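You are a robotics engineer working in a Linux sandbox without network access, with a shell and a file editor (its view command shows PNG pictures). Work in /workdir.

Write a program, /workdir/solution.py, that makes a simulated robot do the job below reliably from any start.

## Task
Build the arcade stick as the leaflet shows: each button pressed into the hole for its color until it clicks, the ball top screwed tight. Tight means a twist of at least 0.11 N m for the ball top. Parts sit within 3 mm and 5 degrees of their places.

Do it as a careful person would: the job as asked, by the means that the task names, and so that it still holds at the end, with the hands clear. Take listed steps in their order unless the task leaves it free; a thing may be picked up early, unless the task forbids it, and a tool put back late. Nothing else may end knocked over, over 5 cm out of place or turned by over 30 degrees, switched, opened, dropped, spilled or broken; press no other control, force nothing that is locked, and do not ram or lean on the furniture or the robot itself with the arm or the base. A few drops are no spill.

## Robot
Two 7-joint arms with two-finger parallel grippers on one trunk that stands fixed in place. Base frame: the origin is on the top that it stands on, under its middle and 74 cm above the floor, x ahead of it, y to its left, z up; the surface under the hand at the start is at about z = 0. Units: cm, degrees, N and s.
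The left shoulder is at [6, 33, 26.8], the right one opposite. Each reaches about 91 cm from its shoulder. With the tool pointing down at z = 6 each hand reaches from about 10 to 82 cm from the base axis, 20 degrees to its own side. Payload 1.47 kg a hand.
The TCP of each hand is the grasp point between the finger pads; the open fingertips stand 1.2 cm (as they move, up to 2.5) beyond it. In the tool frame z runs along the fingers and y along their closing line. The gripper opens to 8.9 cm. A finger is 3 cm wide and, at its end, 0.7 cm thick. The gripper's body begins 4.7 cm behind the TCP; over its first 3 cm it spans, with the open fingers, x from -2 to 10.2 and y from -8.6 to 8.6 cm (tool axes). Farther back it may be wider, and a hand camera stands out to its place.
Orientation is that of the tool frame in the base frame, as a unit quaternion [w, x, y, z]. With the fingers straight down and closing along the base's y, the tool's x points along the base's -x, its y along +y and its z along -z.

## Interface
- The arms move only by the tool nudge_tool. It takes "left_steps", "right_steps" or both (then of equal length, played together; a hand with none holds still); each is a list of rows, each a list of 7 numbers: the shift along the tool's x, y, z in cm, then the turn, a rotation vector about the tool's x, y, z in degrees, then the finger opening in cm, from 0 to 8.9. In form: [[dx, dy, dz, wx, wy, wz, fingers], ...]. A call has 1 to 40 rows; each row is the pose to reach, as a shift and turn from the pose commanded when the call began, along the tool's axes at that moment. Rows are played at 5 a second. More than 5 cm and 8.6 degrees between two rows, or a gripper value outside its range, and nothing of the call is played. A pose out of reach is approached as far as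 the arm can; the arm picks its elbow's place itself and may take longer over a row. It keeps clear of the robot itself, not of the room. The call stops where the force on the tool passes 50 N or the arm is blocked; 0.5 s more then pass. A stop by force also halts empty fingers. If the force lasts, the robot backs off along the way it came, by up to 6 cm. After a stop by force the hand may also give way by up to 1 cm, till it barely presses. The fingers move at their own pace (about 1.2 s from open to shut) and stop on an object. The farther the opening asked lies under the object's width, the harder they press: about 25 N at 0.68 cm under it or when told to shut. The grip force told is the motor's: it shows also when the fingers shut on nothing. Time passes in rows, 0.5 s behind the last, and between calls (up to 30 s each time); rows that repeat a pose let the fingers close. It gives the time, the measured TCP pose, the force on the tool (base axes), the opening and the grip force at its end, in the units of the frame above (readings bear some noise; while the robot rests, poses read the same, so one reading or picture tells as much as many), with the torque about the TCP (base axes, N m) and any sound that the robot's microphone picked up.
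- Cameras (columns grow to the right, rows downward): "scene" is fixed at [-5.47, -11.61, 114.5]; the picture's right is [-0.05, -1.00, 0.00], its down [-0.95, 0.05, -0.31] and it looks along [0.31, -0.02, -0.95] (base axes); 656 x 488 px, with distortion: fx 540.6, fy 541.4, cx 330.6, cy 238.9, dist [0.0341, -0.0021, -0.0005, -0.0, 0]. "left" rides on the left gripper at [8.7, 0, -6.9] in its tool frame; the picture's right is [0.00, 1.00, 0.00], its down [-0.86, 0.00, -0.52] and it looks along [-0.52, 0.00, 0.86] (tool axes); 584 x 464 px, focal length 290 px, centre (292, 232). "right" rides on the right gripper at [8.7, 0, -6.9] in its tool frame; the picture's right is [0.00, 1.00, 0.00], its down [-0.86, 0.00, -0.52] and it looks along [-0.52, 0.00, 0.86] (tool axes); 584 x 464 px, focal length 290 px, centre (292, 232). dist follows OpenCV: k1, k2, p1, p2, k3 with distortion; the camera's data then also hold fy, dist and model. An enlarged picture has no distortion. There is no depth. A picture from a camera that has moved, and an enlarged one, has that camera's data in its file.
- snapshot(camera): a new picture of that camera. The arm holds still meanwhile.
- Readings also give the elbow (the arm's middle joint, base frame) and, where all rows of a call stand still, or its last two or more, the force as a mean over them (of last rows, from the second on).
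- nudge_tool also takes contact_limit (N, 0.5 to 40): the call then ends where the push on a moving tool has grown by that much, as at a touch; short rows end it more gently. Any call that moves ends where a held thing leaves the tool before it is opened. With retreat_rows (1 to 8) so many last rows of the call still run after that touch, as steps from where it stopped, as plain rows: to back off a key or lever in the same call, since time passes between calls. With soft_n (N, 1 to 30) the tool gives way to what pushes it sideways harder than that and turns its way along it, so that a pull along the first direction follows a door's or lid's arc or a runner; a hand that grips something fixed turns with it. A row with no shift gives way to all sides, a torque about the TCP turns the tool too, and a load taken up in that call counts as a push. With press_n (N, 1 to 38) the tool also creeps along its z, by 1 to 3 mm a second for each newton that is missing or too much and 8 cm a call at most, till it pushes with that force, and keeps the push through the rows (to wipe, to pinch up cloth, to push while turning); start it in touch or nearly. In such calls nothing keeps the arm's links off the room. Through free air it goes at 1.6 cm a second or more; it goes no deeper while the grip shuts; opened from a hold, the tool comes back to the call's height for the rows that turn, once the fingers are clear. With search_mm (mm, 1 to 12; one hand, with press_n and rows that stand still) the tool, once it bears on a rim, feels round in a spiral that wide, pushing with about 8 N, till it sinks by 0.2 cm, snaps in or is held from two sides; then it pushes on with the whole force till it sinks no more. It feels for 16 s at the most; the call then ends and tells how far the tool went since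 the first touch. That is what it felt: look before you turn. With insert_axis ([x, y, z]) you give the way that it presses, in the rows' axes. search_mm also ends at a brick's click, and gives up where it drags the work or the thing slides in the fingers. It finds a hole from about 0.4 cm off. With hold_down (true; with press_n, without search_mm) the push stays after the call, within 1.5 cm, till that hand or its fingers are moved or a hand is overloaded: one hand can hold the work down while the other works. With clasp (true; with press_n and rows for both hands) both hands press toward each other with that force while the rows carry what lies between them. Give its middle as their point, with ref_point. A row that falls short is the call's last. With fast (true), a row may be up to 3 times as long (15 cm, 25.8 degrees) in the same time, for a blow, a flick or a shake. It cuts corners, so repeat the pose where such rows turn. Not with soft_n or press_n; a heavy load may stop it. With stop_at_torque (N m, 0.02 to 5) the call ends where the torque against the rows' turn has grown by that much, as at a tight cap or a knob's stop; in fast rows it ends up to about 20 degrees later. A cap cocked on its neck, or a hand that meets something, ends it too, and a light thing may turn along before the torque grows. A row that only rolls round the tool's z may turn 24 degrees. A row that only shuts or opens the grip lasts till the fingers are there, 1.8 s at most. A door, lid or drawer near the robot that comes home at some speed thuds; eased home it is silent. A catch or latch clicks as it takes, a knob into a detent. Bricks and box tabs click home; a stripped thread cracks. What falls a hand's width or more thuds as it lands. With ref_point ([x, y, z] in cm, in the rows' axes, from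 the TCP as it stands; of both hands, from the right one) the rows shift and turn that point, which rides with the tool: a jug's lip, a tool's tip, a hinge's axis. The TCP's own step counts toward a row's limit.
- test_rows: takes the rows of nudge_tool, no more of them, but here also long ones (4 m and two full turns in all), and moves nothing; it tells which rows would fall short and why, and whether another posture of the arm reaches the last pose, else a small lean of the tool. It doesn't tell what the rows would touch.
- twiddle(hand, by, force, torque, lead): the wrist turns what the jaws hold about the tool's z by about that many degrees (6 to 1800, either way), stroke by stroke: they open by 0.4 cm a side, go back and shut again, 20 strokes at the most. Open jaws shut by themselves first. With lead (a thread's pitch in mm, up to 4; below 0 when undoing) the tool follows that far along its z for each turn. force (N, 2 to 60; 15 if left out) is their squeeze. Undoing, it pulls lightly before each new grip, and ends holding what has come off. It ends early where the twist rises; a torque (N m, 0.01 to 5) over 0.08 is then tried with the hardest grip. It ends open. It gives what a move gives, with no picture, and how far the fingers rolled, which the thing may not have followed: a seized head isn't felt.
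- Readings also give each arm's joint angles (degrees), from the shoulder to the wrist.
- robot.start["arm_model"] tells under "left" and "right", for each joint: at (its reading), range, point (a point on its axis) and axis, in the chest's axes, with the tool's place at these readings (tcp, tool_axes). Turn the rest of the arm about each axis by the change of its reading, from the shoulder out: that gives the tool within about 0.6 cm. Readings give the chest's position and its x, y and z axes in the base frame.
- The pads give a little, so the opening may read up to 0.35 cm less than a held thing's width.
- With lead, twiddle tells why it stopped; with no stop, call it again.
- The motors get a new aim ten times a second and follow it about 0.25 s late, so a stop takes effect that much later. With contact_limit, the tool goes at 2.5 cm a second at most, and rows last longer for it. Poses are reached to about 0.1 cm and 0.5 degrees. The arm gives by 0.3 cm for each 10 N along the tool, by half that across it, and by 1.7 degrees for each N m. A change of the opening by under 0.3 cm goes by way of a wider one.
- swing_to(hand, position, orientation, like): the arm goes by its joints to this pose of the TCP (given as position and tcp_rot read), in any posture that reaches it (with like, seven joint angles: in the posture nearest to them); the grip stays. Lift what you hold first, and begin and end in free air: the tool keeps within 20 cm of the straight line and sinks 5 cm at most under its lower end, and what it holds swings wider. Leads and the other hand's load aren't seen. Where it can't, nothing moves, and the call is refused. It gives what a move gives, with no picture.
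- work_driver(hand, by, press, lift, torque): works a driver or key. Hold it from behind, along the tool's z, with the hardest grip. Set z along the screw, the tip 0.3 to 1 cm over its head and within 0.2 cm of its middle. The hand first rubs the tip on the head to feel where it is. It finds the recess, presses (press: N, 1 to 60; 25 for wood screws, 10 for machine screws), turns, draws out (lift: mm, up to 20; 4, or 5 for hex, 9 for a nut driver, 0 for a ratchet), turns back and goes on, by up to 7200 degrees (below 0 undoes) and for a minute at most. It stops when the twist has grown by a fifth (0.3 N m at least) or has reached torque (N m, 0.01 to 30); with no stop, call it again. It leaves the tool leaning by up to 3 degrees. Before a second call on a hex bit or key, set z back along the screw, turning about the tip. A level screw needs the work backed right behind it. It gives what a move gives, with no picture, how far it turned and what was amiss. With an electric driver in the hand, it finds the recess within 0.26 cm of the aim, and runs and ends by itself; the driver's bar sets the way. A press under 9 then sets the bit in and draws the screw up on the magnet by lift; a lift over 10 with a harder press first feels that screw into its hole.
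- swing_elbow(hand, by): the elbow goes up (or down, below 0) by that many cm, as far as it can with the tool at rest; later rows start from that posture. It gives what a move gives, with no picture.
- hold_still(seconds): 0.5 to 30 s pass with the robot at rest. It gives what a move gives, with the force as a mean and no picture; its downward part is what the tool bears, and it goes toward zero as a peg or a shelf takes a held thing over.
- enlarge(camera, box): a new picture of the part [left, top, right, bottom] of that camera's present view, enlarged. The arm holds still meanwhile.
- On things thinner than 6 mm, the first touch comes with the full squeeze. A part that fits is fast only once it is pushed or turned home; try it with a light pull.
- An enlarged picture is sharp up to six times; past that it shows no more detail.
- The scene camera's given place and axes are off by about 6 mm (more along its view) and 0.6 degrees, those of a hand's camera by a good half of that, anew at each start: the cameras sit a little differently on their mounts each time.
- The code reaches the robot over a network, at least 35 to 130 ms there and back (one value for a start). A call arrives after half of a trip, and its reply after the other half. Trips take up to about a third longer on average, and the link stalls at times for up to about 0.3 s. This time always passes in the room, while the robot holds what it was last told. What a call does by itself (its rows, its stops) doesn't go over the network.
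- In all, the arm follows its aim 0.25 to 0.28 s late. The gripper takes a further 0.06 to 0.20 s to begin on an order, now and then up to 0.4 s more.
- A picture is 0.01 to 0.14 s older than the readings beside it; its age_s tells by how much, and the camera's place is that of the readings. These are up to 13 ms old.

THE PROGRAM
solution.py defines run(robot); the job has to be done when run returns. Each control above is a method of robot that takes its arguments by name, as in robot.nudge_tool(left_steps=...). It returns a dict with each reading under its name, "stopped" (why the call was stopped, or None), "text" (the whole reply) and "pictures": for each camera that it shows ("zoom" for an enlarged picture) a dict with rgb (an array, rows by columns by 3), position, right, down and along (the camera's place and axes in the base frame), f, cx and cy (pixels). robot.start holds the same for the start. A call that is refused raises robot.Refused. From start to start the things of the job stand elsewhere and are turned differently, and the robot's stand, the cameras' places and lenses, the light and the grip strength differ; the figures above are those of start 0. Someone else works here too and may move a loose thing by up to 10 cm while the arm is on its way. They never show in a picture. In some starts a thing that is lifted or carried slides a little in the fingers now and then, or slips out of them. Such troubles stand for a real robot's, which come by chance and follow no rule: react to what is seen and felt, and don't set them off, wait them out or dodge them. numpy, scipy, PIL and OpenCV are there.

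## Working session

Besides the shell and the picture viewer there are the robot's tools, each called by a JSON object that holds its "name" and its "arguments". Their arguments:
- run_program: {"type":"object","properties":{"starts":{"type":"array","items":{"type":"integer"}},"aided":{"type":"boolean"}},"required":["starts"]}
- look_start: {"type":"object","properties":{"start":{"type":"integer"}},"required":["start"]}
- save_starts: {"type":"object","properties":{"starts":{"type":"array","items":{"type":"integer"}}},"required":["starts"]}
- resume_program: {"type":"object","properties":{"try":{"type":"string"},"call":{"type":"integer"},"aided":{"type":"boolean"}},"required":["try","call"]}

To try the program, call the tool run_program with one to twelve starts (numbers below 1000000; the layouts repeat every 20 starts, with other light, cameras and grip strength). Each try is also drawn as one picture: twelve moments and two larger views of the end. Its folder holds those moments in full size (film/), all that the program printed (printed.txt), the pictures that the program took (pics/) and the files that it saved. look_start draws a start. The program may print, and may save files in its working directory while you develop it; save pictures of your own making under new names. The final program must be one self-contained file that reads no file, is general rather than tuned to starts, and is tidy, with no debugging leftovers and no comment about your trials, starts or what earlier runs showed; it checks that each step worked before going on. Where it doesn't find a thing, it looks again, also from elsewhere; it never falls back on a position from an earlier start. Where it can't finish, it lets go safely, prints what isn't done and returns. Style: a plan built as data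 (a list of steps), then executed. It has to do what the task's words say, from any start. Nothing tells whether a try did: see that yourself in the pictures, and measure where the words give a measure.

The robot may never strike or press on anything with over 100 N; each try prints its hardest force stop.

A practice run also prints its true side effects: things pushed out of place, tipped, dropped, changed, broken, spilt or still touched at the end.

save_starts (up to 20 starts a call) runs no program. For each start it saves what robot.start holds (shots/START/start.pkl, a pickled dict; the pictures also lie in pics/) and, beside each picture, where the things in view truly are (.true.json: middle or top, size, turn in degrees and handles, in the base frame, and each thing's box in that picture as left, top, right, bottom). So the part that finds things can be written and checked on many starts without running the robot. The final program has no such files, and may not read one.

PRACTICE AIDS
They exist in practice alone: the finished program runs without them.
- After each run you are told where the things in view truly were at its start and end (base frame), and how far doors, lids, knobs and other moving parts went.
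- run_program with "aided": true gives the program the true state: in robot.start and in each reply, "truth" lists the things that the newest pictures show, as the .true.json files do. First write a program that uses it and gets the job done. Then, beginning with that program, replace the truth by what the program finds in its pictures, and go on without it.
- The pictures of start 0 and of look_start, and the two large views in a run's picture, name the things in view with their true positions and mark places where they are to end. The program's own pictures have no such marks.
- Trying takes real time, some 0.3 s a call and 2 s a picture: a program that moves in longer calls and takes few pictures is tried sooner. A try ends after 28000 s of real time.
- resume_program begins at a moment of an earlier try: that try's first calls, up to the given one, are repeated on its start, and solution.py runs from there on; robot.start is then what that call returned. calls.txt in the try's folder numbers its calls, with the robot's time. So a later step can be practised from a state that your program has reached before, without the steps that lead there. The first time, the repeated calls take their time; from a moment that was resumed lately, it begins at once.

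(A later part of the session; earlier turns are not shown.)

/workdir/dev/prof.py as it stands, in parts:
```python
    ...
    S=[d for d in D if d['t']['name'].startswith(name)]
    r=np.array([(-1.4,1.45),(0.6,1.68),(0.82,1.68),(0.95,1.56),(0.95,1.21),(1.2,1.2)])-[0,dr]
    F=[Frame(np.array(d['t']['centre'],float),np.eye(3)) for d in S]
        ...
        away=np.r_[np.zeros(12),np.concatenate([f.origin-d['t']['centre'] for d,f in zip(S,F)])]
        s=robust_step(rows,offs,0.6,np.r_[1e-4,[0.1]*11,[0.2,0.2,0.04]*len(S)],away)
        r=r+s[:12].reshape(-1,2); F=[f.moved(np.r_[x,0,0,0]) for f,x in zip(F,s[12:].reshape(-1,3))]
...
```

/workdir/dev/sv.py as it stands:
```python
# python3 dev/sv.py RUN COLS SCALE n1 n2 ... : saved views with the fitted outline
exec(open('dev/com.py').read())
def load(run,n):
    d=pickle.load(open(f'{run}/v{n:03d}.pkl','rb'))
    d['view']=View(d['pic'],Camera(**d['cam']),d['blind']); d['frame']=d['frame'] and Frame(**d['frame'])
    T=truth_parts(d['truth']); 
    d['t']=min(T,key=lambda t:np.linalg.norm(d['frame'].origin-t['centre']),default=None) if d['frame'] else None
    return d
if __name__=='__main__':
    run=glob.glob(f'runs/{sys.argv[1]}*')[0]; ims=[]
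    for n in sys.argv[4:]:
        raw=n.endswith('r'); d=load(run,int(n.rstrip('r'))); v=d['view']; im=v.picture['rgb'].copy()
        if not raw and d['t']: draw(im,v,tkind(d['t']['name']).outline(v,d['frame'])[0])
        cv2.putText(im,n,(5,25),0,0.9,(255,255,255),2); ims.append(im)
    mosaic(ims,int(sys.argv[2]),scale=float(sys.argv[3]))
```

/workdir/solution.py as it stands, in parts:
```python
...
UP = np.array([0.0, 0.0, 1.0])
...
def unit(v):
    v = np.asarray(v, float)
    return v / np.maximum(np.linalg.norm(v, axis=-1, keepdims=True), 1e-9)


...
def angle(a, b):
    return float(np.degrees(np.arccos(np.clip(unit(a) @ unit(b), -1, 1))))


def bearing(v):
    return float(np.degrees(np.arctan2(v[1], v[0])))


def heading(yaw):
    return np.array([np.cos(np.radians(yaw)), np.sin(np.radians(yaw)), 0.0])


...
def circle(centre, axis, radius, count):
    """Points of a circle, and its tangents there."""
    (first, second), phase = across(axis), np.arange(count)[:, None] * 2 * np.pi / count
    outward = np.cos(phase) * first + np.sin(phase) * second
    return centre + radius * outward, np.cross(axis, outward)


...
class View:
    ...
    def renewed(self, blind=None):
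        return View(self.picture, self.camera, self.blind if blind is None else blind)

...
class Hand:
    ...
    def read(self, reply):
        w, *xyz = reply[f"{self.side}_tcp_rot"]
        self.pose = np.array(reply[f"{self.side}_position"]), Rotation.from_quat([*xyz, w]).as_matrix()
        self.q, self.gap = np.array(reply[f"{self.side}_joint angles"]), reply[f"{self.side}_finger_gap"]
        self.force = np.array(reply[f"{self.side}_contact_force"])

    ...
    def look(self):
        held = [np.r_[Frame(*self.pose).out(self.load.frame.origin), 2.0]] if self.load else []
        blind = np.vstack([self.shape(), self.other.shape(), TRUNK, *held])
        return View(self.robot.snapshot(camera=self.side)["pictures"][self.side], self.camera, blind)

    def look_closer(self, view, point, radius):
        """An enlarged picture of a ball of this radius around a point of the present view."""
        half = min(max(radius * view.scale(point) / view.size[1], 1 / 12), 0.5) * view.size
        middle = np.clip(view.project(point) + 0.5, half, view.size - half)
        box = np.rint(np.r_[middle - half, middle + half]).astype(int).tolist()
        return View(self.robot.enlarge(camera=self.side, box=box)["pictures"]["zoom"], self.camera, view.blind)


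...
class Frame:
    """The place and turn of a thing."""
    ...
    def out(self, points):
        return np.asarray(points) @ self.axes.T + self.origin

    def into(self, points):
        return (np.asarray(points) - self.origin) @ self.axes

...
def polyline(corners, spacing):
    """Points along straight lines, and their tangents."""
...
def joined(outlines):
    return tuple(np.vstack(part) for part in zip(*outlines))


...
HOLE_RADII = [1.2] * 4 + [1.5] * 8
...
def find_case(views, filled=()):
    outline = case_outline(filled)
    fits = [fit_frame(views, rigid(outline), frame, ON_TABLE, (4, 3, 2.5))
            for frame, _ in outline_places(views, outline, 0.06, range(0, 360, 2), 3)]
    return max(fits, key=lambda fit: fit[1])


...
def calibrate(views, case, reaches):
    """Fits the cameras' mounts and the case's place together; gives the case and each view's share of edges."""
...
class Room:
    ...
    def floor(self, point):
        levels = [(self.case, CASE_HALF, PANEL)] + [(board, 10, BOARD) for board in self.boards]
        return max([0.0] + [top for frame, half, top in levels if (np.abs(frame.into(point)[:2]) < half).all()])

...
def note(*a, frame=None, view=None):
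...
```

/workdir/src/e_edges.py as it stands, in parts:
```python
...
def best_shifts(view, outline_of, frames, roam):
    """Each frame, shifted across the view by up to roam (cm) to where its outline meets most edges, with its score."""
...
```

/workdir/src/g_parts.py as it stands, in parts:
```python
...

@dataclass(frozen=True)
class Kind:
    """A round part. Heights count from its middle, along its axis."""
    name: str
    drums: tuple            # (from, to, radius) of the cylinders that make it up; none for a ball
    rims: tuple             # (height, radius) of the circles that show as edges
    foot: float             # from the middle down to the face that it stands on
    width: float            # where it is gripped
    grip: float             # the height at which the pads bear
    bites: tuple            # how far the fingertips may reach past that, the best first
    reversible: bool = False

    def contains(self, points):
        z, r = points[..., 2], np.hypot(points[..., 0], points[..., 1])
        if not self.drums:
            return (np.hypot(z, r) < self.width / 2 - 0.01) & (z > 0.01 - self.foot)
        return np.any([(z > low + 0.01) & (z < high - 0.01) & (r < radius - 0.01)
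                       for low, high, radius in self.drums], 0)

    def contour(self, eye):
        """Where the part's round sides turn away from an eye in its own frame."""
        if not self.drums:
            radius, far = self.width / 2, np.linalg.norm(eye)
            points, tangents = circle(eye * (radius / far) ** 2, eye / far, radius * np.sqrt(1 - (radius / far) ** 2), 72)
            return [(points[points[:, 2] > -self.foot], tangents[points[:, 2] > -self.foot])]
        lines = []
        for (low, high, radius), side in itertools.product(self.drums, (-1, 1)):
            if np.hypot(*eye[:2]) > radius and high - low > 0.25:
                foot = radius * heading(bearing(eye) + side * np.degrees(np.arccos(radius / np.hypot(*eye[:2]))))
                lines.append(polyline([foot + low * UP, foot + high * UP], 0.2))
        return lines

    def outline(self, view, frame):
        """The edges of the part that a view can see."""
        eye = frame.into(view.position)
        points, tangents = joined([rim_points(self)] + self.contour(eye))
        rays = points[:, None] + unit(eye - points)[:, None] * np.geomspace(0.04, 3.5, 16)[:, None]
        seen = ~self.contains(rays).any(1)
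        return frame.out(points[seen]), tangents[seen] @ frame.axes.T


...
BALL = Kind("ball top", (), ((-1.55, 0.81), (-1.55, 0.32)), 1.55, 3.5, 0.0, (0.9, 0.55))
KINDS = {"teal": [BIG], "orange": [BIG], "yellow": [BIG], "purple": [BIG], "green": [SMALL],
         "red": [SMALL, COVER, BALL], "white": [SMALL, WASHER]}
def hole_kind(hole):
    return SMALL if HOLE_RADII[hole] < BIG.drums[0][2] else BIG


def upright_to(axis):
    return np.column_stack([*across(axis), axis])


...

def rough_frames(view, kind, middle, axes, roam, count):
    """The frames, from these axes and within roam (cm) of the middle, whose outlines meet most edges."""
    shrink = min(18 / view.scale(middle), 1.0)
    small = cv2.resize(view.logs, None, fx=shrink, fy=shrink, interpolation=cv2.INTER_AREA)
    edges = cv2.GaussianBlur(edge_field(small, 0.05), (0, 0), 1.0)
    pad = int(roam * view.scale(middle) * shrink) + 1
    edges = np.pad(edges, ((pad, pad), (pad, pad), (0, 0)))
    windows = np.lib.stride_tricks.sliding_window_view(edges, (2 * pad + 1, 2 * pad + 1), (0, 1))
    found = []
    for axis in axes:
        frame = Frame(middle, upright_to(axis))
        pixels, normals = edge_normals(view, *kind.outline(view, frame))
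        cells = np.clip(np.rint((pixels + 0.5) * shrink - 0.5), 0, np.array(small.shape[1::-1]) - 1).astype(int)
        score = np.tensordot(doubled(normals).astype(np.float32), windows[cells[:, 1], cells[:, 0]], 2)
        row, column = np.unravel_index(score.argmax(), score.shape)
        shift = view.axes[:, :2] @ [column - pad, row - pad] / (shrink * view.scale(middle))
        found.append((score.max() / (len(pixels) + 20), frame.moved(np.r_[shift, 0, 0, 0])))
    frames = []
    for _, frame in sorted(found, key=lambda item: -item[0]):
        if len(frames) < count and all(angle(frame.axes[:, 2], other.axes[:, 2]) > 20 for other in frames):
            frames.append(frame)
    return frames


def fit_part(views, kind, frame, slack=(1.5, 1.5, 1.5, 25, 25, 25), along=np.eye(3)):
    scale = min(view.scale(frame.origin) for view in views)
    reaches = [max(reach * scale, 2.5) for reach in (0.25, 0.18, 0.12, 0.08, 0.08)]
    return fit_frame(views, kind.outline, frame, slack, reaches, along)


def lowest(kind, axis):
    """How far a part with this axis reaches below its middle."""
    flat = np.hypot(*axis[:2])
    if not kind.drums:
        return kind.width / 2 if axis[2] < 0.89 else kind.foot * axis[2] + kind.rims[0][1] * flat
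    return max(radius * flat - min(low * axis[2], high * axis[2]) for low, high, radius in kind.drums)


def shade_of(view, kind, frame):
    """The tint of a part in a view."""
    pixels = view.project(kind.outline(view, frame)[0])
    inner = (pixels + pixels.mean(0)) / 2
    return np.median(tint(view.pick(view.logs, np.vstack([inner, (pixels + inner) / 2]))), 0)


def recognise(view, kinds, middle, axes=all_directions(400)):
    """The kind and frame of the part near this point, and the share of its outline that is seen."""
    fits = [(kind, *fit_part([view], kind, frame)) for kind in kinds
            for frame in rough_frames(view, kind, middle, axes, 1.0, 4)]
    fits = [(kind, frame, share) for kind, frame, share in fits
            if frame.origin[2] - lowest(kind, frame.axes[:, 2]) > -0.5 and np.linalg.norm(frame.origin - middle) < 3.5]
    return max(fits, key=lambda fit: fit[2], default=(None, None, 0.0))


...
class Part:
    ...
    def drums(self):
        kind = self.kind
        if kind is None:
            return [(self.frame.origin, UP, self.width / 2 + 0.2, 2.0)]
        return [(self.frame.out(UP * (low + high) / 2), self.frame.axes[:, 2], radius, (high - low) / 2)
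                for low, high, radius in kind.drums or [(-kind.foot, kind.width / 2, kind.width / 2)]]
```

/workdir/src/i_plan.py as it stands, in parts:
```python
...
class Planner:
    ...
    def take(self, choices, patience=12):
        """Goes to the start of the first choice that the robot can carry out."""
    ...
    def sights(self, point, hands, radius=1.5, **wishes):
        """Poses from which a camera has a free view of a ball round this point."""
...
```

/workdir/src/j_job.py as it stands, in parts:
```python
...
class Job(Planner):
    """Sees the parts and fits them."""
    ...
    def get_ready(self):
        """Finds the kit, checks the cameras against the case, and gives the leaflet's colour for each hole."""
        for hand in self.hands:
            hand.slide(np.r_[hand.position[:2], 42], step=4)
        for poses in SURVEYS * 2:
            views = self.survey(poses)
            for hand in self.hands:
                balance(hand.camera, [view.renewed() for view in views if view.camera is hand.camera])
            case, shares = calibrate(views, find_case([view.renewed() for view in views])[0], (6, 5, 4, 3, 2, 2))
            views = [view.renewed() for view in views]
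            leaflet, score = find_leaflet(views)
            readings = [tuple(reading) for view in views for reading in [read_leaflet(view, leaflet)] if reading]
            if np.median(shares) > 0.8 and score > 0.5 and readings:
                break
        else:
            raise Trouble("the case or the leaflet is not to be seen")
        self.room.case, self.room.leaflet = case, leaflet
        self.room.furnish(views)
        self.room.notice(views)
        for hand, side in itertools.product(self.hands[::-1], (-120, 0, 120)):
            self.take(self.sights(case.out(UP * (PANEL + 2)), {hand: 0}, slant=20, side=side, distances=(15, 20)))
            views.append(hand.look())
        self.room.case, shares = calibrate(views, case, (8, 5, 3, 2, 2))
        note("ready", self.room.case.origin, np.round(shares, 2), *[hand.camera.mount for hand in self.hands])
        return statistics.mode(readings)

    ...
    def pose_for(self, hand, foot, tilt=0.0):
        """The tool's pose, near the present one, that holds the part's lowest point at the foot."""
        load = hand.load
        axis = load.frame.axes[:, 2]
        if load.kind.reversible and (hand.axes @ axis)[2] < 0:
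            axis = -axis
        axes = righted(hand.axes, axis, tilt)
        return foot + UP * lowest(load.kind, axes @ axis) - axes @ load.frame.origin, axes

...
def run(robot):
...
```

View /workdir/pics/a.png

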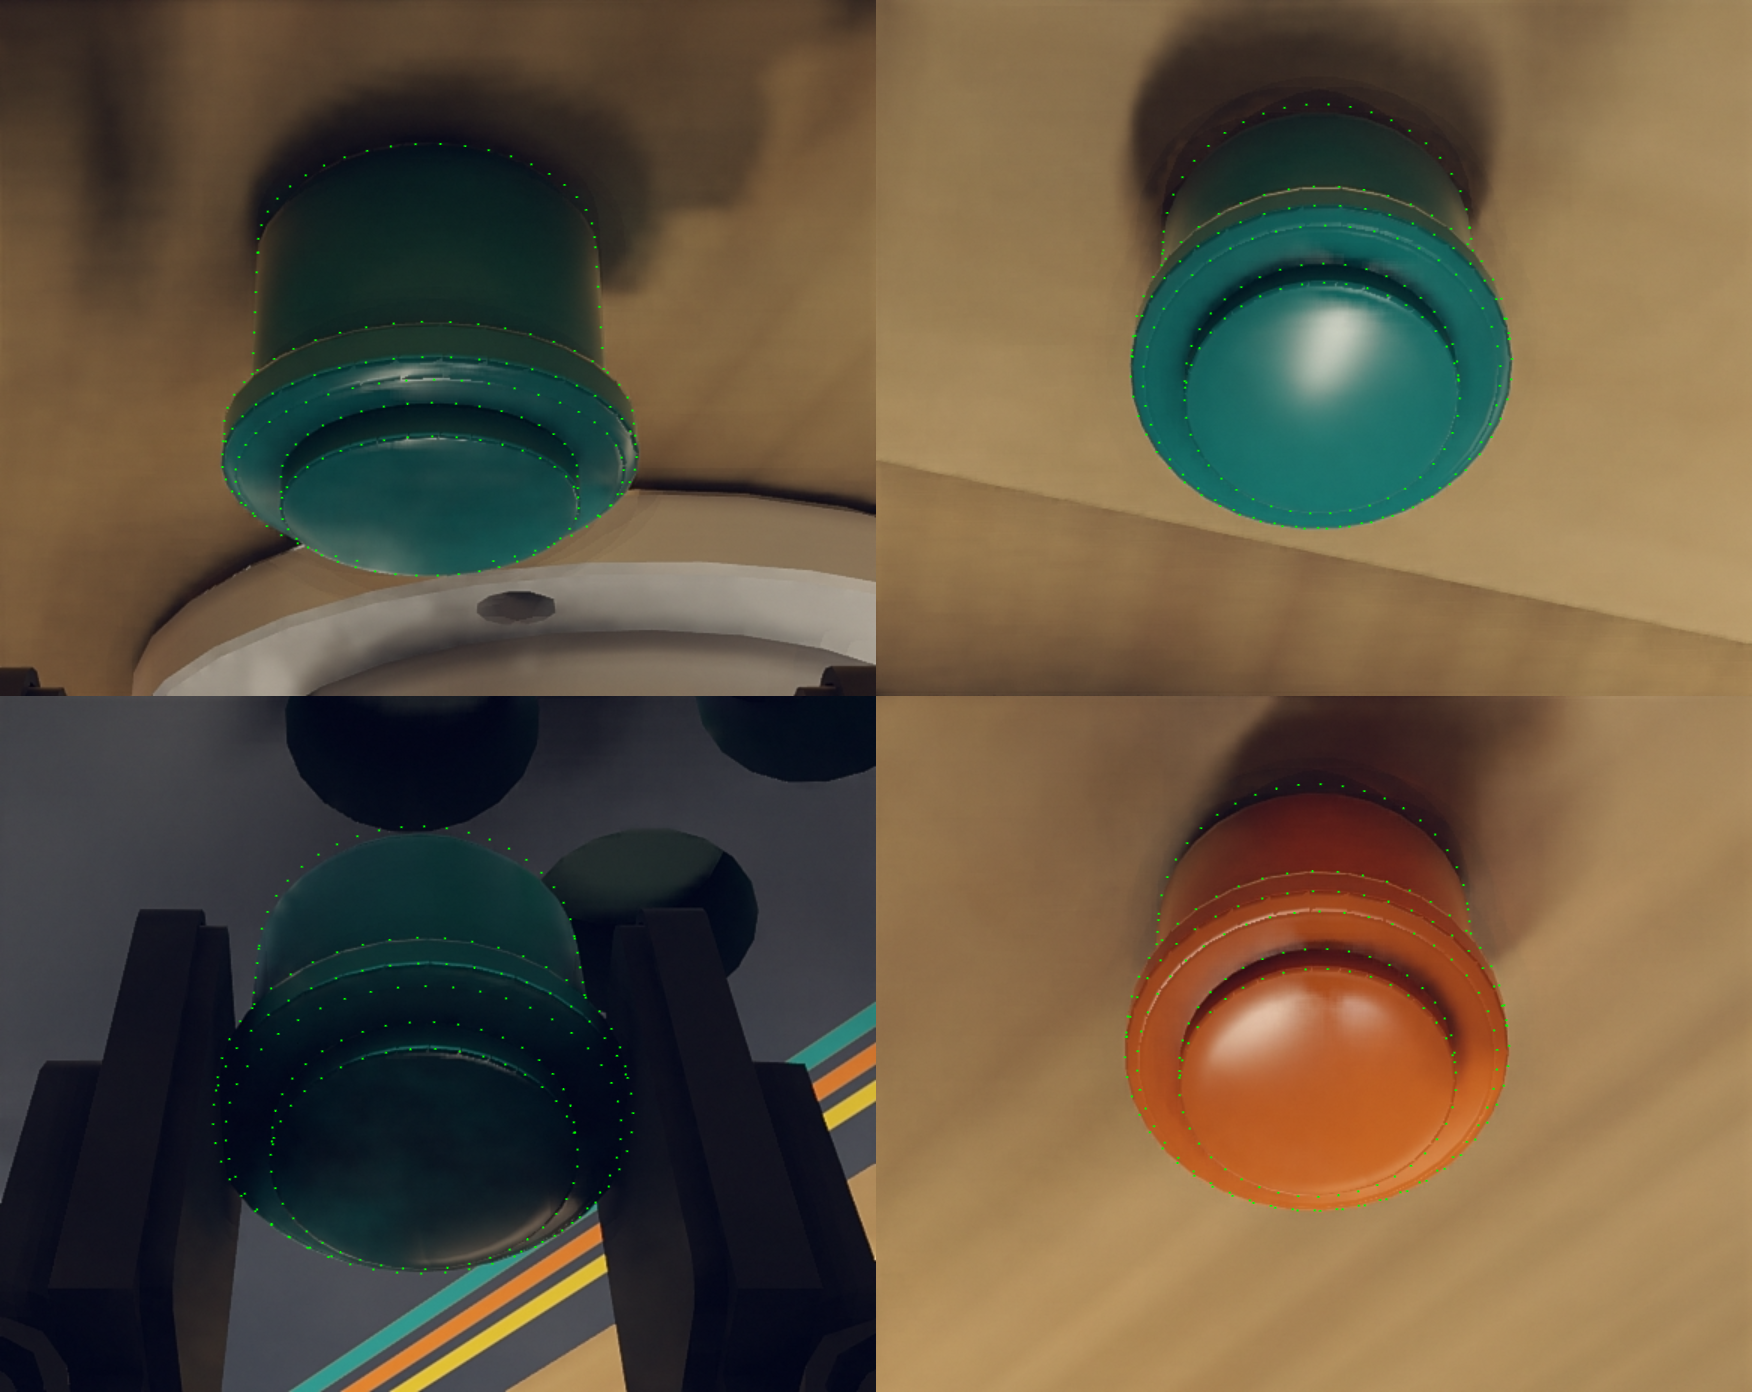

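```bash
cd /workdir && sed -i 's/r=np.array(\[(-1.4,1.45),(0.6,1.68),(0.82,1.68),(0.95,1.56),(0.95,1.21),(1.2,1.2)\])/r=np.array([(-1.12,1.48),(0.6,1.69),(0.9,1.69),(1.02,1.58),(1.02,1.2),(1.3,1.2)])/; s/np.r_\[1e-4,\[0.1\]\*11/np.r_[0.1,0.1,ZF,[0.1]*9/; s/return Kind(.x.,((-1.4,/return Kind("x",((r[0][0],/; s/^D=\[\]/D=[]; ZF=float(sys.argv[1])/' dev/prof.py && python3 dev/prof.py 0.1 2>/dev/null | grep -E "^(big|small)"; python3 dev/prof.py 1e-4 2>/dev/null
```

```text
big 35 [[-1.118, 1.468], [0.58, 1.675], [0.889, 1.676], [1.014, 1.564], [0.992, 1.199], [1.283, 1.189]] [np.float64(0.91), np.float64(0.93), np.float64(0.89), np.float64(0.72), np.float64(0.87), np.float64(0.88), np.float64(0.89)]
small 13 [[-1.128, 1.17], [0.56, 1.373], [0.874, 1.38], [1.016, 1.271], [0.975, 0.898], [1.236, 0.894]] [np.float64(0.96), np.float64(0.92), np.float64(0.92), np.float64(0.75), np.float64(0.91), np.float64(0.92), np.float64(0.85)]
big 35 [[-1.096, 1.466], [0.6, 1.672], [0.908, 1.674], [1.032, 1.561], [1.01, 1.197], [1.301, 1.187]] [np.float64(0.91), np.float64(0.93), np.float64(0.89), np.float64(0.72), np.float64(0.87), np.float64(0.88), np.float64(0.89)]
43 examine [0.07 0.09 0.01];44 again [ 0.07  0.11 -0.02];45 examine [0.07 0.08 0.02];46 again [0.06 0.09 0.01];47 load [ 0.12  0.14 -0.02];48 examine [0.04 0.05 0.  ];49 again [0.05 0.07 0.  ];50 load [ 0.1   0.15 -0.02];51 load [ 0.13  0.05 -0.01];52 examine [ 0.12  0.11 -0.04];53 again [ 0.13  0.09 -0.01];54 load [ 0.07  0.1  -0.03];65 examine [ 0.14 -0.02 -0.  ];66 again [ 0.09  0.1  -0.02];67 load [ 0.07  0.16 -0.01];68 examine [0.09 0.11 0.01];69 again [0.05 0.09 0.01];70 load [0.1  0.1  0.02];87 examine [ 0.07  0.1  -0.  ];88 again [ 0.06  0.13 -0.01];89 load [ 0.03  0.13 -0.02];94 examine [0.1  0.09 0.02];95 again [ 0.11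  0.08 -0.01];96 load [0.06 0.12 0.04];97 load [0.11 0.17 0.05];103 load [ 0.09  0.07 -0.03];104 examine [ 0.03  0.02 -0.03];105 again [ 0.11  0.08 -0.01];106 load [ 0.13  0.1  -0.01];107 examine [ 0.2   0.14 -0.02];108 again [ 0.13  0.11 -0.  ];109 load [0.04 0.12 0.03];112 examine [0.07 0.09 0.02];113 again [ 0.04  0.09 -0.01];114 load [0.08 0.07 0.  ];
small 13 [[-1.085, 1.166], [0.6, 1.37], [0.912, 1.376], [1.053, 1.268], [0.995, 0.889], [1.272, 0.891]] [np.float64(0.97), np.float64(0.93), np.float64(0.92), np.float64(0.75), np.float64(nan), np.float64(0.91), np.float64(0.83)]
1 examine [-0.05  0.03  0.02];2 again [-0.08 -0.05  0.02];3 load [-0.05 -0.03 -0.02];5 examine [-0.04 -0.02 -0.02];12 examine [-0.02  0.01 -0.01];16 examine [-0.01  0.02 -0.  ];22 examine [ 0.03 -0.05  0.03];26 examine [ 0.05  0.1  -0.01];27 again [ 0.04  0.1  -0.02];29 examine [ 0.08  0.11 -0.  ];30 again [ 0.08  0.11 -0.  ];31 load [0.04 0.1  0.01];34 examine [-0.03  0.04 -0.01];
```

```bash
cd /workdir && python3 - <<'EOF'
p='src/g_parts.py'; s=open(p).read()
a=s.index('@dataclass(frozen=True)'); b=s.index('KINDS = {')
s=s[:a]+'''@dataclass(frozen=True)
class Kind:
    """A round part. Heights count from its middle, along its axis."""
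    name: str
    profile: tuple          # (height, radius) of its corners, from the foot up
    bores: tuple            # (height, radius) of the mouths of its bore
    grip: float             # the height at which the pads bear
    bites: tuple            # how far the fingertips may reach past that, the best first
    reversible: bool = False
    sphere: float = 0.0     # the radius of a ball, whose profile is only its foot

    @cached_property
    def foot(self):
        return -self.profile[0][0]

    @cached_property
    def width(self):
        return 2 * max(self.sphere, *(radius for _, radius in self.profile))

    @cached_property
    def drums(self):
        """(from, to, radius) of cylinders that enclose it."""
        steps = [(a[0], b[0], max(a[1], b[1])) for a, b in zip(self.profile, self.profile[1:]) if b[0] > a[0]]
        runs = [list(run) for _, run in itertools.groupby(steps, key=lambda step: step[2])]
        return [(run[0][0], *run[-1][1:]) for run in runs] or [(-self.foot, self.sphere, self.sphere)]

    @cached_property
    def rims(self):
        return joined([circle(height * UP, UP, radius, int(20 + 18 * radius))
                       for height, radius in self.profile + self.bores if radius])

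    def contains(self, points):
        z, r = points[..., 2], np.hypot(points[..., 0], points[..., 1])
        if self.sphere:
            return (np.hypot(z, r) < self.sphere - 0.01) & (z > 0.01 - self.foot)
        return r < np.interp(z, *zip(*self.profile), left=0, right=0) - 0.01

    def contour(self, eye):
        """Where the part's round sides turn away from an eye in its own frame."""
        if self.sphere:
            ratio = self.sphere / np.linalg.norm(eye)
            points, tangents = circle(eye * ratio ** 2, unit(eye), self.sphere * np.sqrt(1 - ratio ** 2), 72)
            return [(points[points[:, 2] > -self.foot], tangents[points[:, 2] > -self.foot])]
        lines = []
        for (low, radius), (high, upper), side in itertools.product(self.profile, self.profile, (-1, 1)):
            if radius == upper < np.hypot(*eye[:2]) and high > low + 0.25:
                foot = radius * heading(bearing(eye) + side * np.degrees(np.arccos(radius / np.hypot(*eye[:2]))))
                lines.append(polyline([foot + low * UP, foot + high * UP], 0.15))
        return lines

    def outline(self, view, frame):
        """The edges of the part that a view can see."""
        eye = frame.into(view.position)
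        points, tangents = joined([self.rims] + self.contour(eye))
        rays = points[:, None] + unit(eye - points)[:, None] * np.geomspace(0.04, 3.5, 16)[:, None]
        seen = ~self.contains(rays).any(1)
        return frame.out(points[seen]), tangents[seen] @ frame.axes.T

    def lowest(self, axis):
        """How far it reaches below its middle with this axis."""
        if self.sphere and axis[2] < self.foot / self.sphere:
            return self.sphere
        return max(radius * np.hypot(*axis[:2]) - height * axis[2] for height, radius in self.profile)


def button(name, body, plunger_top):
    flange, plunger = body + 0.205, body - 0.275
    return Kind(name, ((-1.4, body - 0.25), (-1.1, body), (0.6, body), (0.6, flange), (0.91, flange), (1.03, flange - 0.11),
                       (1.0301, plunger), (plunger_top, plunger), (1.4, 0)), (), 0.76, (0.9, 0.6))


BIG, SMALL = button("big button", 1.467, 1.3), button("small button", 1.167, 1.27)
WASHER = Kind("dust washer", ((-0.1, 1.9), (0.1, 1.9)), ((-0.1, 0.5), (0.1, 0.5)), 0.0, (0.6, 0.3, 0.05), True)
COVER = Kind("shaft cover", ((-1.3, 0.69), (1.3, 0.69)), ((-1.3, 0.5), (1.3, 0.5)), 0.4, (0.8, 0.5, 0.35), True)
BALL = Kind("ball top", ((-1.55, 0.81),), ((-1.55, 0.32),), 0.0, (0.9, 0.55), sphere=1.75)
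'''+s[b:]
a=s.index('def rough_frames'); b=s.index('def fit_part')
s=s[:a]+'''def rough_frames(view, kind, middle, axes, roam, count):
    """The frames, from these axes and within roam (cm) of the middle, whose outlines meet most edges."""
    frames = []
    for _, frame in best_shifts(view, kind.outline, [Frame(middle, upright_to(axis)) for axis in axes], roam):
        if len(frames) < count and all(angle(frame.axes[:, 2], other.axes[:, 2]) > 20 for other in frames):
            frames.append(frame)
    return frames


'''+s[b:]
a=s.index('def lowest(kind'); b=s.index('def shade_of')
s=s[:a]+s[b:]
s=s.replace('lowest(kind, frame','kind.lowest(frame').replace('kind.drums or [(-kind.foot, kind.width / 2, kind.width / 2)]','kind.drums').replace('SMALL if HOLE_RADII[hole] < BIG.drums[0][2] else BIG','SMALL if HOLE_RADII[hole] < SMALL.width / 2 else BIG')
open(p,'w').write(s)
for p in ('src/i_plan.py','src/j_job.py'):
    s=open(p).read().replace('lowest(load.kind, ','load.kind.lowest('); open(p,'w').write(s)
p='src/j_job.py'; s=open(p).read()
s=s.replace('''            case, shares = calibrate(views, find_case([view.renewed() for view in views])[0], (6, 5, 4, 3, 2, 2))''','''            case, used = calibrate(views, find_case([view.renewed() for view in views])[0])''')
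s=s.replace("if np.median(shares) > 0.8 and","if len(used) > 2 and")
s=s.replace("self.room.case, shares = calibrate(views, case, (8, 5, 3, 2, 2))","self.room.case, used = calibrate(views, case)").replace("np.round(shares, 2)","len(used)")
open(p,'w').write(s)
EOF
cat > dev/exp_look.py <<'EOF'


def _run(robot):
    job = Job(robot)
    job.get_ready()
    both = {h: 0 for h in job.hands}
    for part in sorted([p for p in job.room.parts if p.trust >= 1], key=lambda p: (p.frame.origin[1] > 0, bearing(p.frame.origin - [6, 33 * np.sign(p.frame.origin[1]), 0]))):
        near = {h: 2 * ((h.side == 'left') != (part.frame.origin[1] > 0)) for h in job.hands}
        wishes = [{}] + ([dict(slant=60, side=s) for s in (0, 120, -120)] if part.colour == 'red' and part.width > 3.1 else [])
        for w in wishes:
            try:
                hand = job.take(job.sights(part.frame.origin, near, **w)).hand
            except Trouble as e:
                note('!', e); continue
            view = hand.look()
            close = hand.look_closer(view, part.frame.origin, 3.2)
            note("spot", part.colour, part.width, part.trust, job.room.floor(part.frame.origin), frame=part.frame, view=close)
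    pickle.dump(dict(case=job.room.case.__dict__, leaflet=job.room.leaflet.__dict__, boards=[b.__dict__ for b in job.room.boards]), open('room.pkl', 'wb'))
EOF
sh dev/build.sh dev/exp_look.py; cat dev/build.sh; tail -30 solution.py | head -12; python3 -c "import solution; print(solution.BIG.drums, solution.BALL.drums)"
```

```text
cd /workdir; cat src/*.py dev/hooks.py "$@" > solution.py; python3 -m pyflakes solution.py 2>/dev/null | grep -v -e redefinition; python3 -c "import solution"
            DEV['t'] = r.get('time', DEV['t'])
            if name == 'snapshot': DEV['truth'] = r.get('truth', [])
            if name == 'test_rows' and 'fall short' in r['text']: note('    test', r['text'][:150])
            st = r.get('stopped')
            if st and 'contact_limit' not in k or r.get('heard'): note('    call', name, st, r.get('heard'))
            return r
        return f
_run = run
def run(robot):
    try: _run(Spy(robot))
    except Exception: note(traceback.format_exc()); print(traceback.format_exc()[-600:])
    note('END real', round(time.time() - DEV['t0']), 'cpu', round(time.process_time()))
[(-1.4, 0.6, 1.467), (0.6, 1.03, 1.6720000000000002), (1.03, 1.0301, 1.562), (1.0301, 1.4, 1.1920000000000002)] [(-1.55, 1.75, 1.75)]
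```

```bash
cd /workdir && sed -i 's/(1.0301, plunger)/(1.03, plunger)/' src/g_parts.py && sh dev/build.sh dev/exp_look.py
```

```text
(no output)
```

{"name": "run_program", "arguments": {"starts": [40,41,43,45,52,55,56,58], "aided": true}}

```text
start 40: the program ran to its end; ended at 129 s after 106 calls; force stops 0; side effects: none; picture: runs/014_start40/film.png
truly, at the start (base frame, cm): arcade stick case middle [26.5, -15.0, 4.7], turned -90.0 degrees; dust washer middle [26.5, 6.5, 1.9], turned -90.0 degrees; shaft cover middle [5.9, 14.5, 1.3], turned 58.0 degrees; ball top middle [26.0, 26.4, 1.7], turned 122.0 degrees; big teal button middle [45.7, -43.5, 1.4], turned 111.0 degrees; big orange button middle [32.3, -43.4, 2.3], turned 36.0 degrees; big yellow button middle [30.8, -56.5, 1.4], turned -75.0 degrees; big purple button middle [38.2, -43.1, 1.4], turned -116.0 degrees; big yellow button middle [25.3, -47.9, 2.3], turned -46.0 degrees; big purple button middle [39.1, -59.4, 1.4], turned -97.0 degrees; big teal button middle [7.2, -44.9, 1.4], turned -65.0 degrees; big orange button middle [24.6, -58.8, 1.4], turned -106.0 degrees; small white button middle [38.6, 2.3, 1.3], turned -117.0 degrees; small red button middle [39.4, -2.8, 1.4], turned -77.0 degrees; small green button middle [19.0, 29.8, 1.4], turned 147.0 degrees; small white button middle [38.5, 13.6, 1.4], turned 125.0 degrees
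truly, at the end (base frame, cm): arcade stick case middle [26.5, -15.0, 4.7], turned -90.0 degrees; dust washer middle [26.5, 6.5, 1.9], turned -90.0 degrees; shaft cover middle [5.9, 14.5, 1.3], turned 58.0 degrees; ball top middle [26.0, 26.4, 1.7], turned 122.0 degrees; big teal button middle [45.7, -43.5, 1.4], turned 111.0 degrees; big orange button middle [32.3, -43.4, 2.3], turned 36.0 degrees; big yellow button middle [30.8, -56.5, 1.4], turned -75.0 degrees; big purple button middle [38.2, -43.1, 1.4], turned -116.0 degrees; big yellow button middle [25.3, -47.9, 2.3], turned -46.0 degrees; big purple button middle [39.1, -59.4, 1.4], turned -97.0 degrees; big teal button middle [7.2, -44.9, 1.4], turned -65.0 degrees; big orange button middle [24.6, -58.8, 1.4], turned -106.0 degrees; small white button middle [38.6, 2.3, 1.3], turned -117.0 degrees; small red button middle [39.4, -2.8, 1.4], turned -77.0 degrees; small green button middle [19.0, 29.8, 1.4], turned 147.0 degrees; small white button middle [38.5, 13.6, 1.4], turned 125.0 degrees

start 41: the program ran to its end; ended at 134 s after 101 calls; force stops 0; side effects: none; picture: runs/014_start41/film.png
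truly, at the start (base frame, cm): arcade stick case middle [26.5, -15.0, 4.7], turned -90.0 degrees; dust washer middle [26.5, 6.5, 1.9], turned -90.0 degrees; shaft cover middle [38.3, 12.7, 0.7], turned -91.0 degrees; ball top middle [12.4, 1.5, 1.7], turned -155.0 degrees; big teal button middle [26.5, -43.0, 2.3], turned -90.0 degrees; big yellow button middle [36.2, -54.4, 1.8], turned 35.0 degrees; big purple button middle [42.6, -55.6, 1.4], turned -142.0 degrees; big yellow button middle [38.0, -45.9, 1.8], turned 98.0 degrees; big purple button middle [8.1, -58.0, 1.4], turned 165.0 degrees; big teal button middle [8.4, -44.7, 1.4], turned 146.0 degrees; big orange button middle [27.8, -56.1, 1.6], turned 176.0 degrees; small white button middle [8.4, 11.2, 1.4], turned -96.0 degrees; small red button middle [26.5, 13.0, 2.3], turned -90.0 degrees; small green button middle [12.8, -6.3, 1.4], turned -144.0 degrees; small white button middle [41.8, 18.2, 1.4], turned 99.0 degrees; leaflet middle [54.2, -15.2, 13.3], turned -85.0 degrees
truly, at the end (base frame, cm): arcade stick case middle [26.5, -15.0, 4.7], turned -90.0 degrees; dust washer middle [26.5, 6.5, 1.9], turned -90.0 degrees; shaft cover middle [38.3, 12.7, 0.7], turned -91.0 degrees; ball top middle [12.4, 1.5, 1.7], turned -155.0 degrees; big teal button middle [26.5, -43.0, 2.3], turned -90.0 degrees; big orange button middle [8.8, -24.6, 1.4], turned -124.0 degrees; big yellow button middle [36.2, -54.4, 1.8], turned 35.0 degrees; big purple button middle [42.6, -55.6, 1.4], turned -142.0 degrees; big yellow button middle [38.0, -45.9, 1.8], turned 98.0 degrees; big purple button middle [8.1, -58.0, 1.4], turned 165.0 degrees; big teal button middle [8.4, -44.7, 1.4], turned 146.0 degrees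; big orange button middle [27.8, -56.1, 1.6], turned 176.0 degrees; small white button middle [8.4, 11.2, 1.4], turned -96.0 degrees; small red button middle [26.5, 13.0, 2.3], turned -90.0 degrees; small green button middle [12.8, -6.3, 1.4], turned -144.0 degrees; small white button middle [41.8, 18.2, 1.4], turned 99.0 degrees

start 43: the program ran to its end; ended at 151 s after 116 calls; force stops 0; side effects: none; picture: runs/014_start43/film.png
truly, at the start (base frame, cm): arcade stick case middle [31.5, 0.0, 4.7], turned -90.0 degrees; dust washer middle [31.5, 21.5, 1.9], turned -90.0 degrees; shaft cover middle [16.7, 15.0, 1.3], turned -135.0 degrees; ball top middle [43.7, 29.2, 1.7], turned -1.0 degrees; big teal button middle [23.9, -37.6, 2.3], turned -138.0 degrees; big orange button middle [15.4, 3.1, 1.4], turned -93.0 degrees; big yellow button middle [52.0, -24.1, 1.4], turned -124.0 degrees; big purple button middle [37.1, -46.9, 1.4], turned 60.0 degrees; big yellow button middle [24.6, -43.6, 1.4], turned -17.0 degrees; big purple button middle [49.2, -30.3, 1.4], turned -98.0 degrees; big teal button middle [37.7, -36.7, 2.3], turned -154.0 degrees; big orange button middle [31.5, -34.5, 2.3], turned -90.0 degrees; small white button middle [29.8, 43.0, 1.4], turned 86.0 degrees; small red button middle [16.3, 28.6, 1.4], turned 61.0 degrees; small green button middle [20.8, 43.8, 1.4], turned -75.0 degrees; small white button middle [19.0, 15.3, 1.3], turned 125.0 degrees
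truly, at the end (base frame, cm): arcade stick case middle [31.5, 0.0, 4.7], turned -90.0 degrees; dust washer middle [31.5, 21.5, 1.9], turned -90.0 degrees; shaft cover middle [16.7, 15.0, 1.3], turned -135.0 degrees; ball top middle [43.7, 29.2, 1.7], turned -1.0 degrees; big teal button middle [23.9, -37.6, 2.3], turned -138.0 degrees; big orange button middle [15.4, 3.1, 1.4], turned -93.0 degrees; big yellow button middle [52.0, -24.1, 1.4], turned -124.0 degrees; big purple button middle [37.1, -46.9, 1.4], turned 60.0 degrees; big yellow button middle [24.6, -43.6, 1.4], turned -17.0 degrees; big purple button middle [49.2, -30.3, 1.4], turned -98.0 degrees; big teal button middle [37.7, -36.7, 2.3], turned -154.0 degrees; big orange button middle [31.5, -34.5, 2.3], turned -90.0 degrees; small red button middle [16.3, 28.6, 1.4], turned 61.0 degrees; small white button middle [19.0, 15.3, 1.3], turned 125.0 degrees; stick parts board middle [31.5, 28.0, 1.2], turned -90.0 degrees

start 45: the program ran to its end; ended at 147 s after 119 calls; force stops 0; side effects: none; picture: runs/014_start45/film.png
truly, at the start (base frame, cm): arcade stick case middle [31.5, 0.0, 4.7], turned -90.0 degrees; dust washer middle [31.5, 21.5, 1.9], turned -90.0 degrees; shaft cover middle [42.3, 29.9, 1.3], turned 142.0 degrees; ball top middle [18.9, 20.7, 1.7], turned -171.0 degrees; big teal button middle [26.5, -41.1, 1.6], turned 6.0 degrees; big orange button middle [16.3, -6.1, 1.4], turned 106.0 degrees; big yellow button middle [44.0, -41.0, 1.4], turned -17.0 degrees; big purple button middle [36.2, -46.7, 1.4], turned -90.0 degrees; big yellow button middle [10.8, -24.6, 1.4], turned 3.0 degrees; big purple button middle [51.9, -27.3, 1.4],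 turned 75.0 degrees; big teal button middle [45.0, -30.7, 1.4], turned -156.0 degrees; big orange button middle [35.5, -36.8, 2.3], turned -113.0 degrees; small white button middle [35.4, 43.4, 1.4], turned -84.0 degrees; small red button middle [11.9, 10.5, 1.4], turned 30.0 degrees; small green button middle [13.9, 27.6, 1.4], turned -112.0 degrees; small white button middle [47.4, 28.2, 1.4], turned 22.0 degrees
truly, at the end (base frame, cm): arcade stick case middle [31.5, 0.0, 4.7], turned -90.0 degrees; dust washer middle [31.5, 21.5, 1.9], turned -90.0 degrees; shaft cover middle [42.3, 29.9, 1.3], turned 142.0 degrees; ball top middle [18.9, 20.7, 1.7], turned -171.0 degrees; big teal button middle [26.5, -41.1, 1.6], turned 6.0 degrees; big orange button middle [16.3, -6.1, 1.4], turned 106.0 degrees; big yellow button middle [44.0, -41.0, 1.4], turned -17.0 degrees; big purple button middle [36.2, -46.7, 1.4], turned -90.0 degrees; big yellow button middle [10.8, -24.6, 1.4], turned 3.0 degrees; big purple button middle [51.9, -27.3, 1.4], turned 75.0 degrees; big teal button middle [45.0, -30.7, 1.4], turned -156.0 degrees; big orange button middle [35.5, -36.8, 2.3], turned -113.0 degrees; small white button middle [35.4, 43.4, 1.4], turned -84.0 degrees; small red button middle [11.9, 10.5, 1.4], turned 30.0 degrees; small green button middle [13.9, 27.6, 1.4], turned -112.0 degrees; small white button middle [47.4, 28.2, 1.4], turned 22.0 degrees

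start 52: the program ran to its end; ended at 154 s after 121 calls; force stops 0; side effects: none; picture: runs/014_start52/film.png
truly, at the start (base frame, cm): arcade stick case middle [31.5, 0.0, 4.7], turned -90.0 degrees; dust washer middle [31.5, 21.5, 1.9], turned -90.0 degrees; shaft cover middle [19.9, 21.3, 0.7], turned -87.0 degrees; ball top middle [16.9, 33.1, 1.7], turned 47.0 degrees; big teal button middle [33.1, -46.3, 1.4], turned -109.0 degrees; big orange button middle [40.3, -43.3, 1.4], turned -141.0 degrees; big yellow button middle [15.6, -4.8, 1.4], turned -82.0 degrees; big purple button middle [39.0, -23.5, 2.3], turned 117.0 degrees; big yellow button middle [25.3, -45.6, 1.4], turned -95.0 degrees; big purple button middle [51.8, -27.2, 1.4], turned -164.0 degrees; big teal button middle [37.7, -32.0, 2.3], turned -20.0 degrees; big orange button middle [47.1, -39.5, 1.4], turned -40.0 degrees; small white button middle [15.7, 6.4, 1.4], turned -70.0 degrees; small red button middle [46.5, 32.1, 1.4], turned -39.0 degrees; small green button middle [14.5, 22.3, 1.4], turned -8.0 degrees; small white button middle [23.3, 45.2, 1.4], turned 148.0 degrees
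truly, at the end (base frame, cm): arcade stick case middle [31.5, 0.0, 4.7], turned -90.0 degrees; dust washer middle [31.5, 21.5, 1.9], turned -90.0 degrees; ball top middle [16.9, 33.1, 1.7], turned 47.0 degrees; big teal button middle [33.1, -46.3, 1.4], turned -109.0 degrees; big orange button middle [40.3, -43.3, 1.4], turned -141.0 degrees; big yellow button middle [15.6, -4.8, 1.4], turned -82.0 degrees; big purple button middle [39.0, -23.5, 2.3], turned 117.0 degrees; big yellow button middle [25.3, -45.6, 1.4], turned -95.0 degrees; big purple button middle [51.8, -27.2, 1.4], turned -164.0 degrees; big teal button middle [37.7, -32.0, 2.3], turned -20.0 degrees; big orange button middle [47.1, -39.5, 1.4], turned -40.0 degrees; small white button middle [15.7, 6.4, 1.4], turned -70.0 degrees; stick parts board middle [31.5, 28.0, 1.2], turned -90.0 degrees

start 55: the program ran to its end; ended at 151 s after 109 calls; force stops 0; side effects: none; picture: runs/014_start55/film.png
truly, at the start (base frame, cm): arcade stick case middle [31.5, -20.0, 4.7], turned -90.0 degrees; dust washer middle [31.5, 1.5, 1.9], turned -90.0 degrees; shaft cover middle [8.8, 10.6, 1.3], turned 145.0 degrees; ball top middle [15.8, -10.1, 1.7], turned 141.0 degrees; big teal button middle [9.8, -52.4, 1.4], turned 144.0 degrees; big orange button middle [37.1, -60.2, 1.6], turned -180.0 degrees; big yellow button middle [37.2, -49.1, 2.3], turned -167.0 degrees; big purple button middle [11.1, -43.2, 1.4], turned 79.0 degrees; big yellow button middle [18.8, -65.7, 1.4], turned 104.0 degrees; big purple button middle [54.0, -46.0, 1.4], turned 130.0 degrees; big teal button middle [46.4, -51.8, 1.4], turned 20.0 degrees; big orange button middle [27.4, -57.8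, 2.3], turned 29.0 degrees; small white button middle [17.3, 8.2, 1.4], turned 123.0 degrees; small red button middle [9.8, -5.9, 1.4], turned -53.0 degrees; small green button middle [17.2, -1.2, 1.4], turned 59.0 degrees; small white button middle [46.8, 6.5, 1.4], turned 108.0 degrees
truly, at the end (base frame, cm): arcade stick case middle [31.5, -20.0, 4.7], turned -90.0 degrees; dust washer middle [31.5, 1.5, 1.9], turned -90.0 degrees; shaft cover middle [8.8, 10.6, 1.3], turned 145.0 degrees; ball top middle [15.8, -10.1, 1.7], turned 141.0 degrees; big teal button middle [9.8, -52.4, 1.4], turned 144.0 degrees; big orange button middle [37.1, -60.2, 1.6], turned -180.0 degrees; big yellow button middle [37.2, -49.1, 2.3], turned -167.0 degrees; big purple button middle [11.1, -43.2, 1.4], turned 79.0 degrees; big yellow button middle [18.8, -65.7, 1.4], turned 104.0 degrees; big purple button middle [54.0, -46.0, 1.4], turned 130.0 degrees; big teal button middle [46.4, -51.8, 1.4], turned 20.0 degrees; big orange button middle [27.4, -57.8, 2.3], turned 29.0 degrees; small white button middle [17.3, 8.2, 1.4], turned 123.0 degrees; small red button middle [9.8, -5.9, 1.4], turned -53.0 degrees; small green button middle [17.2, -1.2, 1.4], turned 59.0 degrees; small white button middle [46.8, 6.5, 1.4], turned 108.0 degrees

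start 56: the program ran to its end; ended at 146 s after 103 calls; force stops 0; side effects: none; picture: runs/014_start56/film.png
truly, at the start (base frame, cm): arcade stick case middle [31.5, 20.0, 4.7], turned -90.0 degrees; dust washer middle [32.3, 43.3, 1.9], turned -88.0 degrees; shaft cover middle [42.7, 36.9, 1.3], turned 24.0 degrees; ball top middle [52.2, 47.7, 1.7], turned 69.0 degrees; big teal button middle [9.4, -11.5, 1.4], turned 1.0 degrees; big yellow button middle [43.9, -5.3, 1.4], turned 177.0 degrees; big purple button middle [35.1, -14.7, 2.3], turned -6.0 degrees; big yellow button middle [15.7, -16.2, 1.4], turned 74.0 degrees; big purple button middle [41.5, -22.4, 1.4], turned -2.0 degrees; big teal button middle [59.3, -9.5, 1.4], turned 122.0 degrees; big orange button middle [37.1, -1.9, 2.3], turned 19.0 degrees; small white button middle [15.2, 57.9, 1.4], turned -51.0 degrees; small red button middle [14.8, 38.2, 1.4], turned -116.0 degrees; small green button middle [17.4, 21.9, 1.4], turned 53.0 degrees; small white button middle [15.8, 50.3, 1.4], turned -25.0 degrees; leaflet middle [58.2, 17.2, 13.3], turned -89.0 degrees
truly, at the end (base frame, cm): arcade stick case middle [31.5, 20.0, 4.7], turned -90.0 degrees; dust washer middle [32.3, 43.3, 1.9], turned -88.0 degrees; shaft cover middle [42.7, 36.9, 1.3], turned 24.0 degrees; ball top middle [52.2, 47.7, 1.7], turned 69.0 degrees; big teal button middle [9.4, -11.5, 1.4], turned 1.0 degrees; big orange button middle [16.0, 4.7, 1.4], turned 157.0 degrees; big yellow button middle [43.9, -5.3, 1.4], turned 177.0 degrees; big purple button middle [35.1, -14.7, 2.3], turned -6.0 degrees; big yellow button middle [15.7, -16.2, 1.4], turned 74.0 degrees; big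 purple button middle [41.5, -22.4, 1.4], turned -2.0 degrees; big teal button middle [59.3, -9.5, 1.4], turned 122.0 degrees; big orange button middle [37.1, -1.9, 2.3], turned 19.0 degrees; small white button middle [15.2, 57.9, 1.4], turned -51.0 degrees; small red button middle [14.8, 38.2, 1.4], turned -116.0 degrees; small green button middle [17.4, 21.9, 1.4], turned 53.0 degrees; small white button middle [15.8, 50.3, 1.4], turned -25.0 degrees
truly, parts that move: teal mailer left inner wall turns from 90 (shut) to 0 (open) degrees: 0 at the start, 0 to 0 on the way, 0 at the end

start 58: the program ran to its end; ended at 143 s after 103 calls; force stops 0; side effects: none; picture: runs/014_start58/film.png
truly, at the start (base frame, cm): arcade stick case middle [31.5, 20.0, 4.7], turned -90.0 degrees; dust washer middle [31.5, 41.5, 1.9], turned -90.0 degrees; shaft cover middle [41.4, 36.2, 1.3], turned -16.0 degrees; ball top middle [44.0, 50.2, 1.7], turned 103.0 degrees; big teal button middle [40.1, -2.2, 2.3], turned 17.0 degrees; big orange button middle [9.6, 3.4, 1.4], turned -99.0 degrees; big yellow button middle [54.5, -7.0, 1.4], turned -19.0 degrees; big purple button middle [16.8, -7.4, 1.4], turned 78.0 degrees; big yellow button middle [32.5, -16.2, 2.3], turned -112.0 degrees; big purple button middle [45.9, -9.1, 1.4], turned -143.0 degrees; big teal button middle [39.8, -17.4, 2.3], turned 167.0 degrees; big orange button middle [13.2, -15.3, 1.4], turned 143.0 degrees; small white button middle [15.7, 16.3, 1.4], turned 121.0 degrees; small red button middle [15.9, 36.3, 1.4], turned -90.0 degrees; small green button middle [44.7, 44.7, 1.3], turned 59.0 degrees; small white button middle [36.7, 62.2, 1.4], turned 2.0 degrees
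truly, at the end (base frame, cm): arcade stick case middle [31.5, 20.0, 4.7], turned -90.0 degrees; dust washer middle [31.5, 41.5, 1.9], turned -90.0 degrees; ball top middle [44.0, 50.2, 1.7], turned 103.0 degrees; big teal button middle [40.1, -2.2, 2.3], turned 17.0 degrees; big orange button middle [9.6, 3.4, 1.4], turned -99.0 degrees; big yellow button middle [54.5, -7.0, 1.4], turned -19.0 degrees; big purple button middle [16.8, -7.4, 1.4], turned 78.0 degrees; big yellow button middle [32.5, -16.2, 2.3], turned -112.0 degrees; big purple button middle [45.9, -9.1, 1.4], turned -143.0 degrees; big teal button middle [39.8, -17.4, 2.3], turned 167.0 degrees; big orange button middle [13.2, -15.3, 1.4], turned 143.0 degrees; small white button middle [15.7, 16.3, 1.4], turned 121.0 degrees; small red button middle [15.9, 36.3, 1.4], turned -90.0 degrees; small green button middle [44.7, 44.7, 1.3], turned 59.0 degrees; small white button middle [36.7, 62.2, 1.4], turned 2.0 degrees; stick parts board middle [31.5, 48.0, 1.2], turned -90.0 degrees
```

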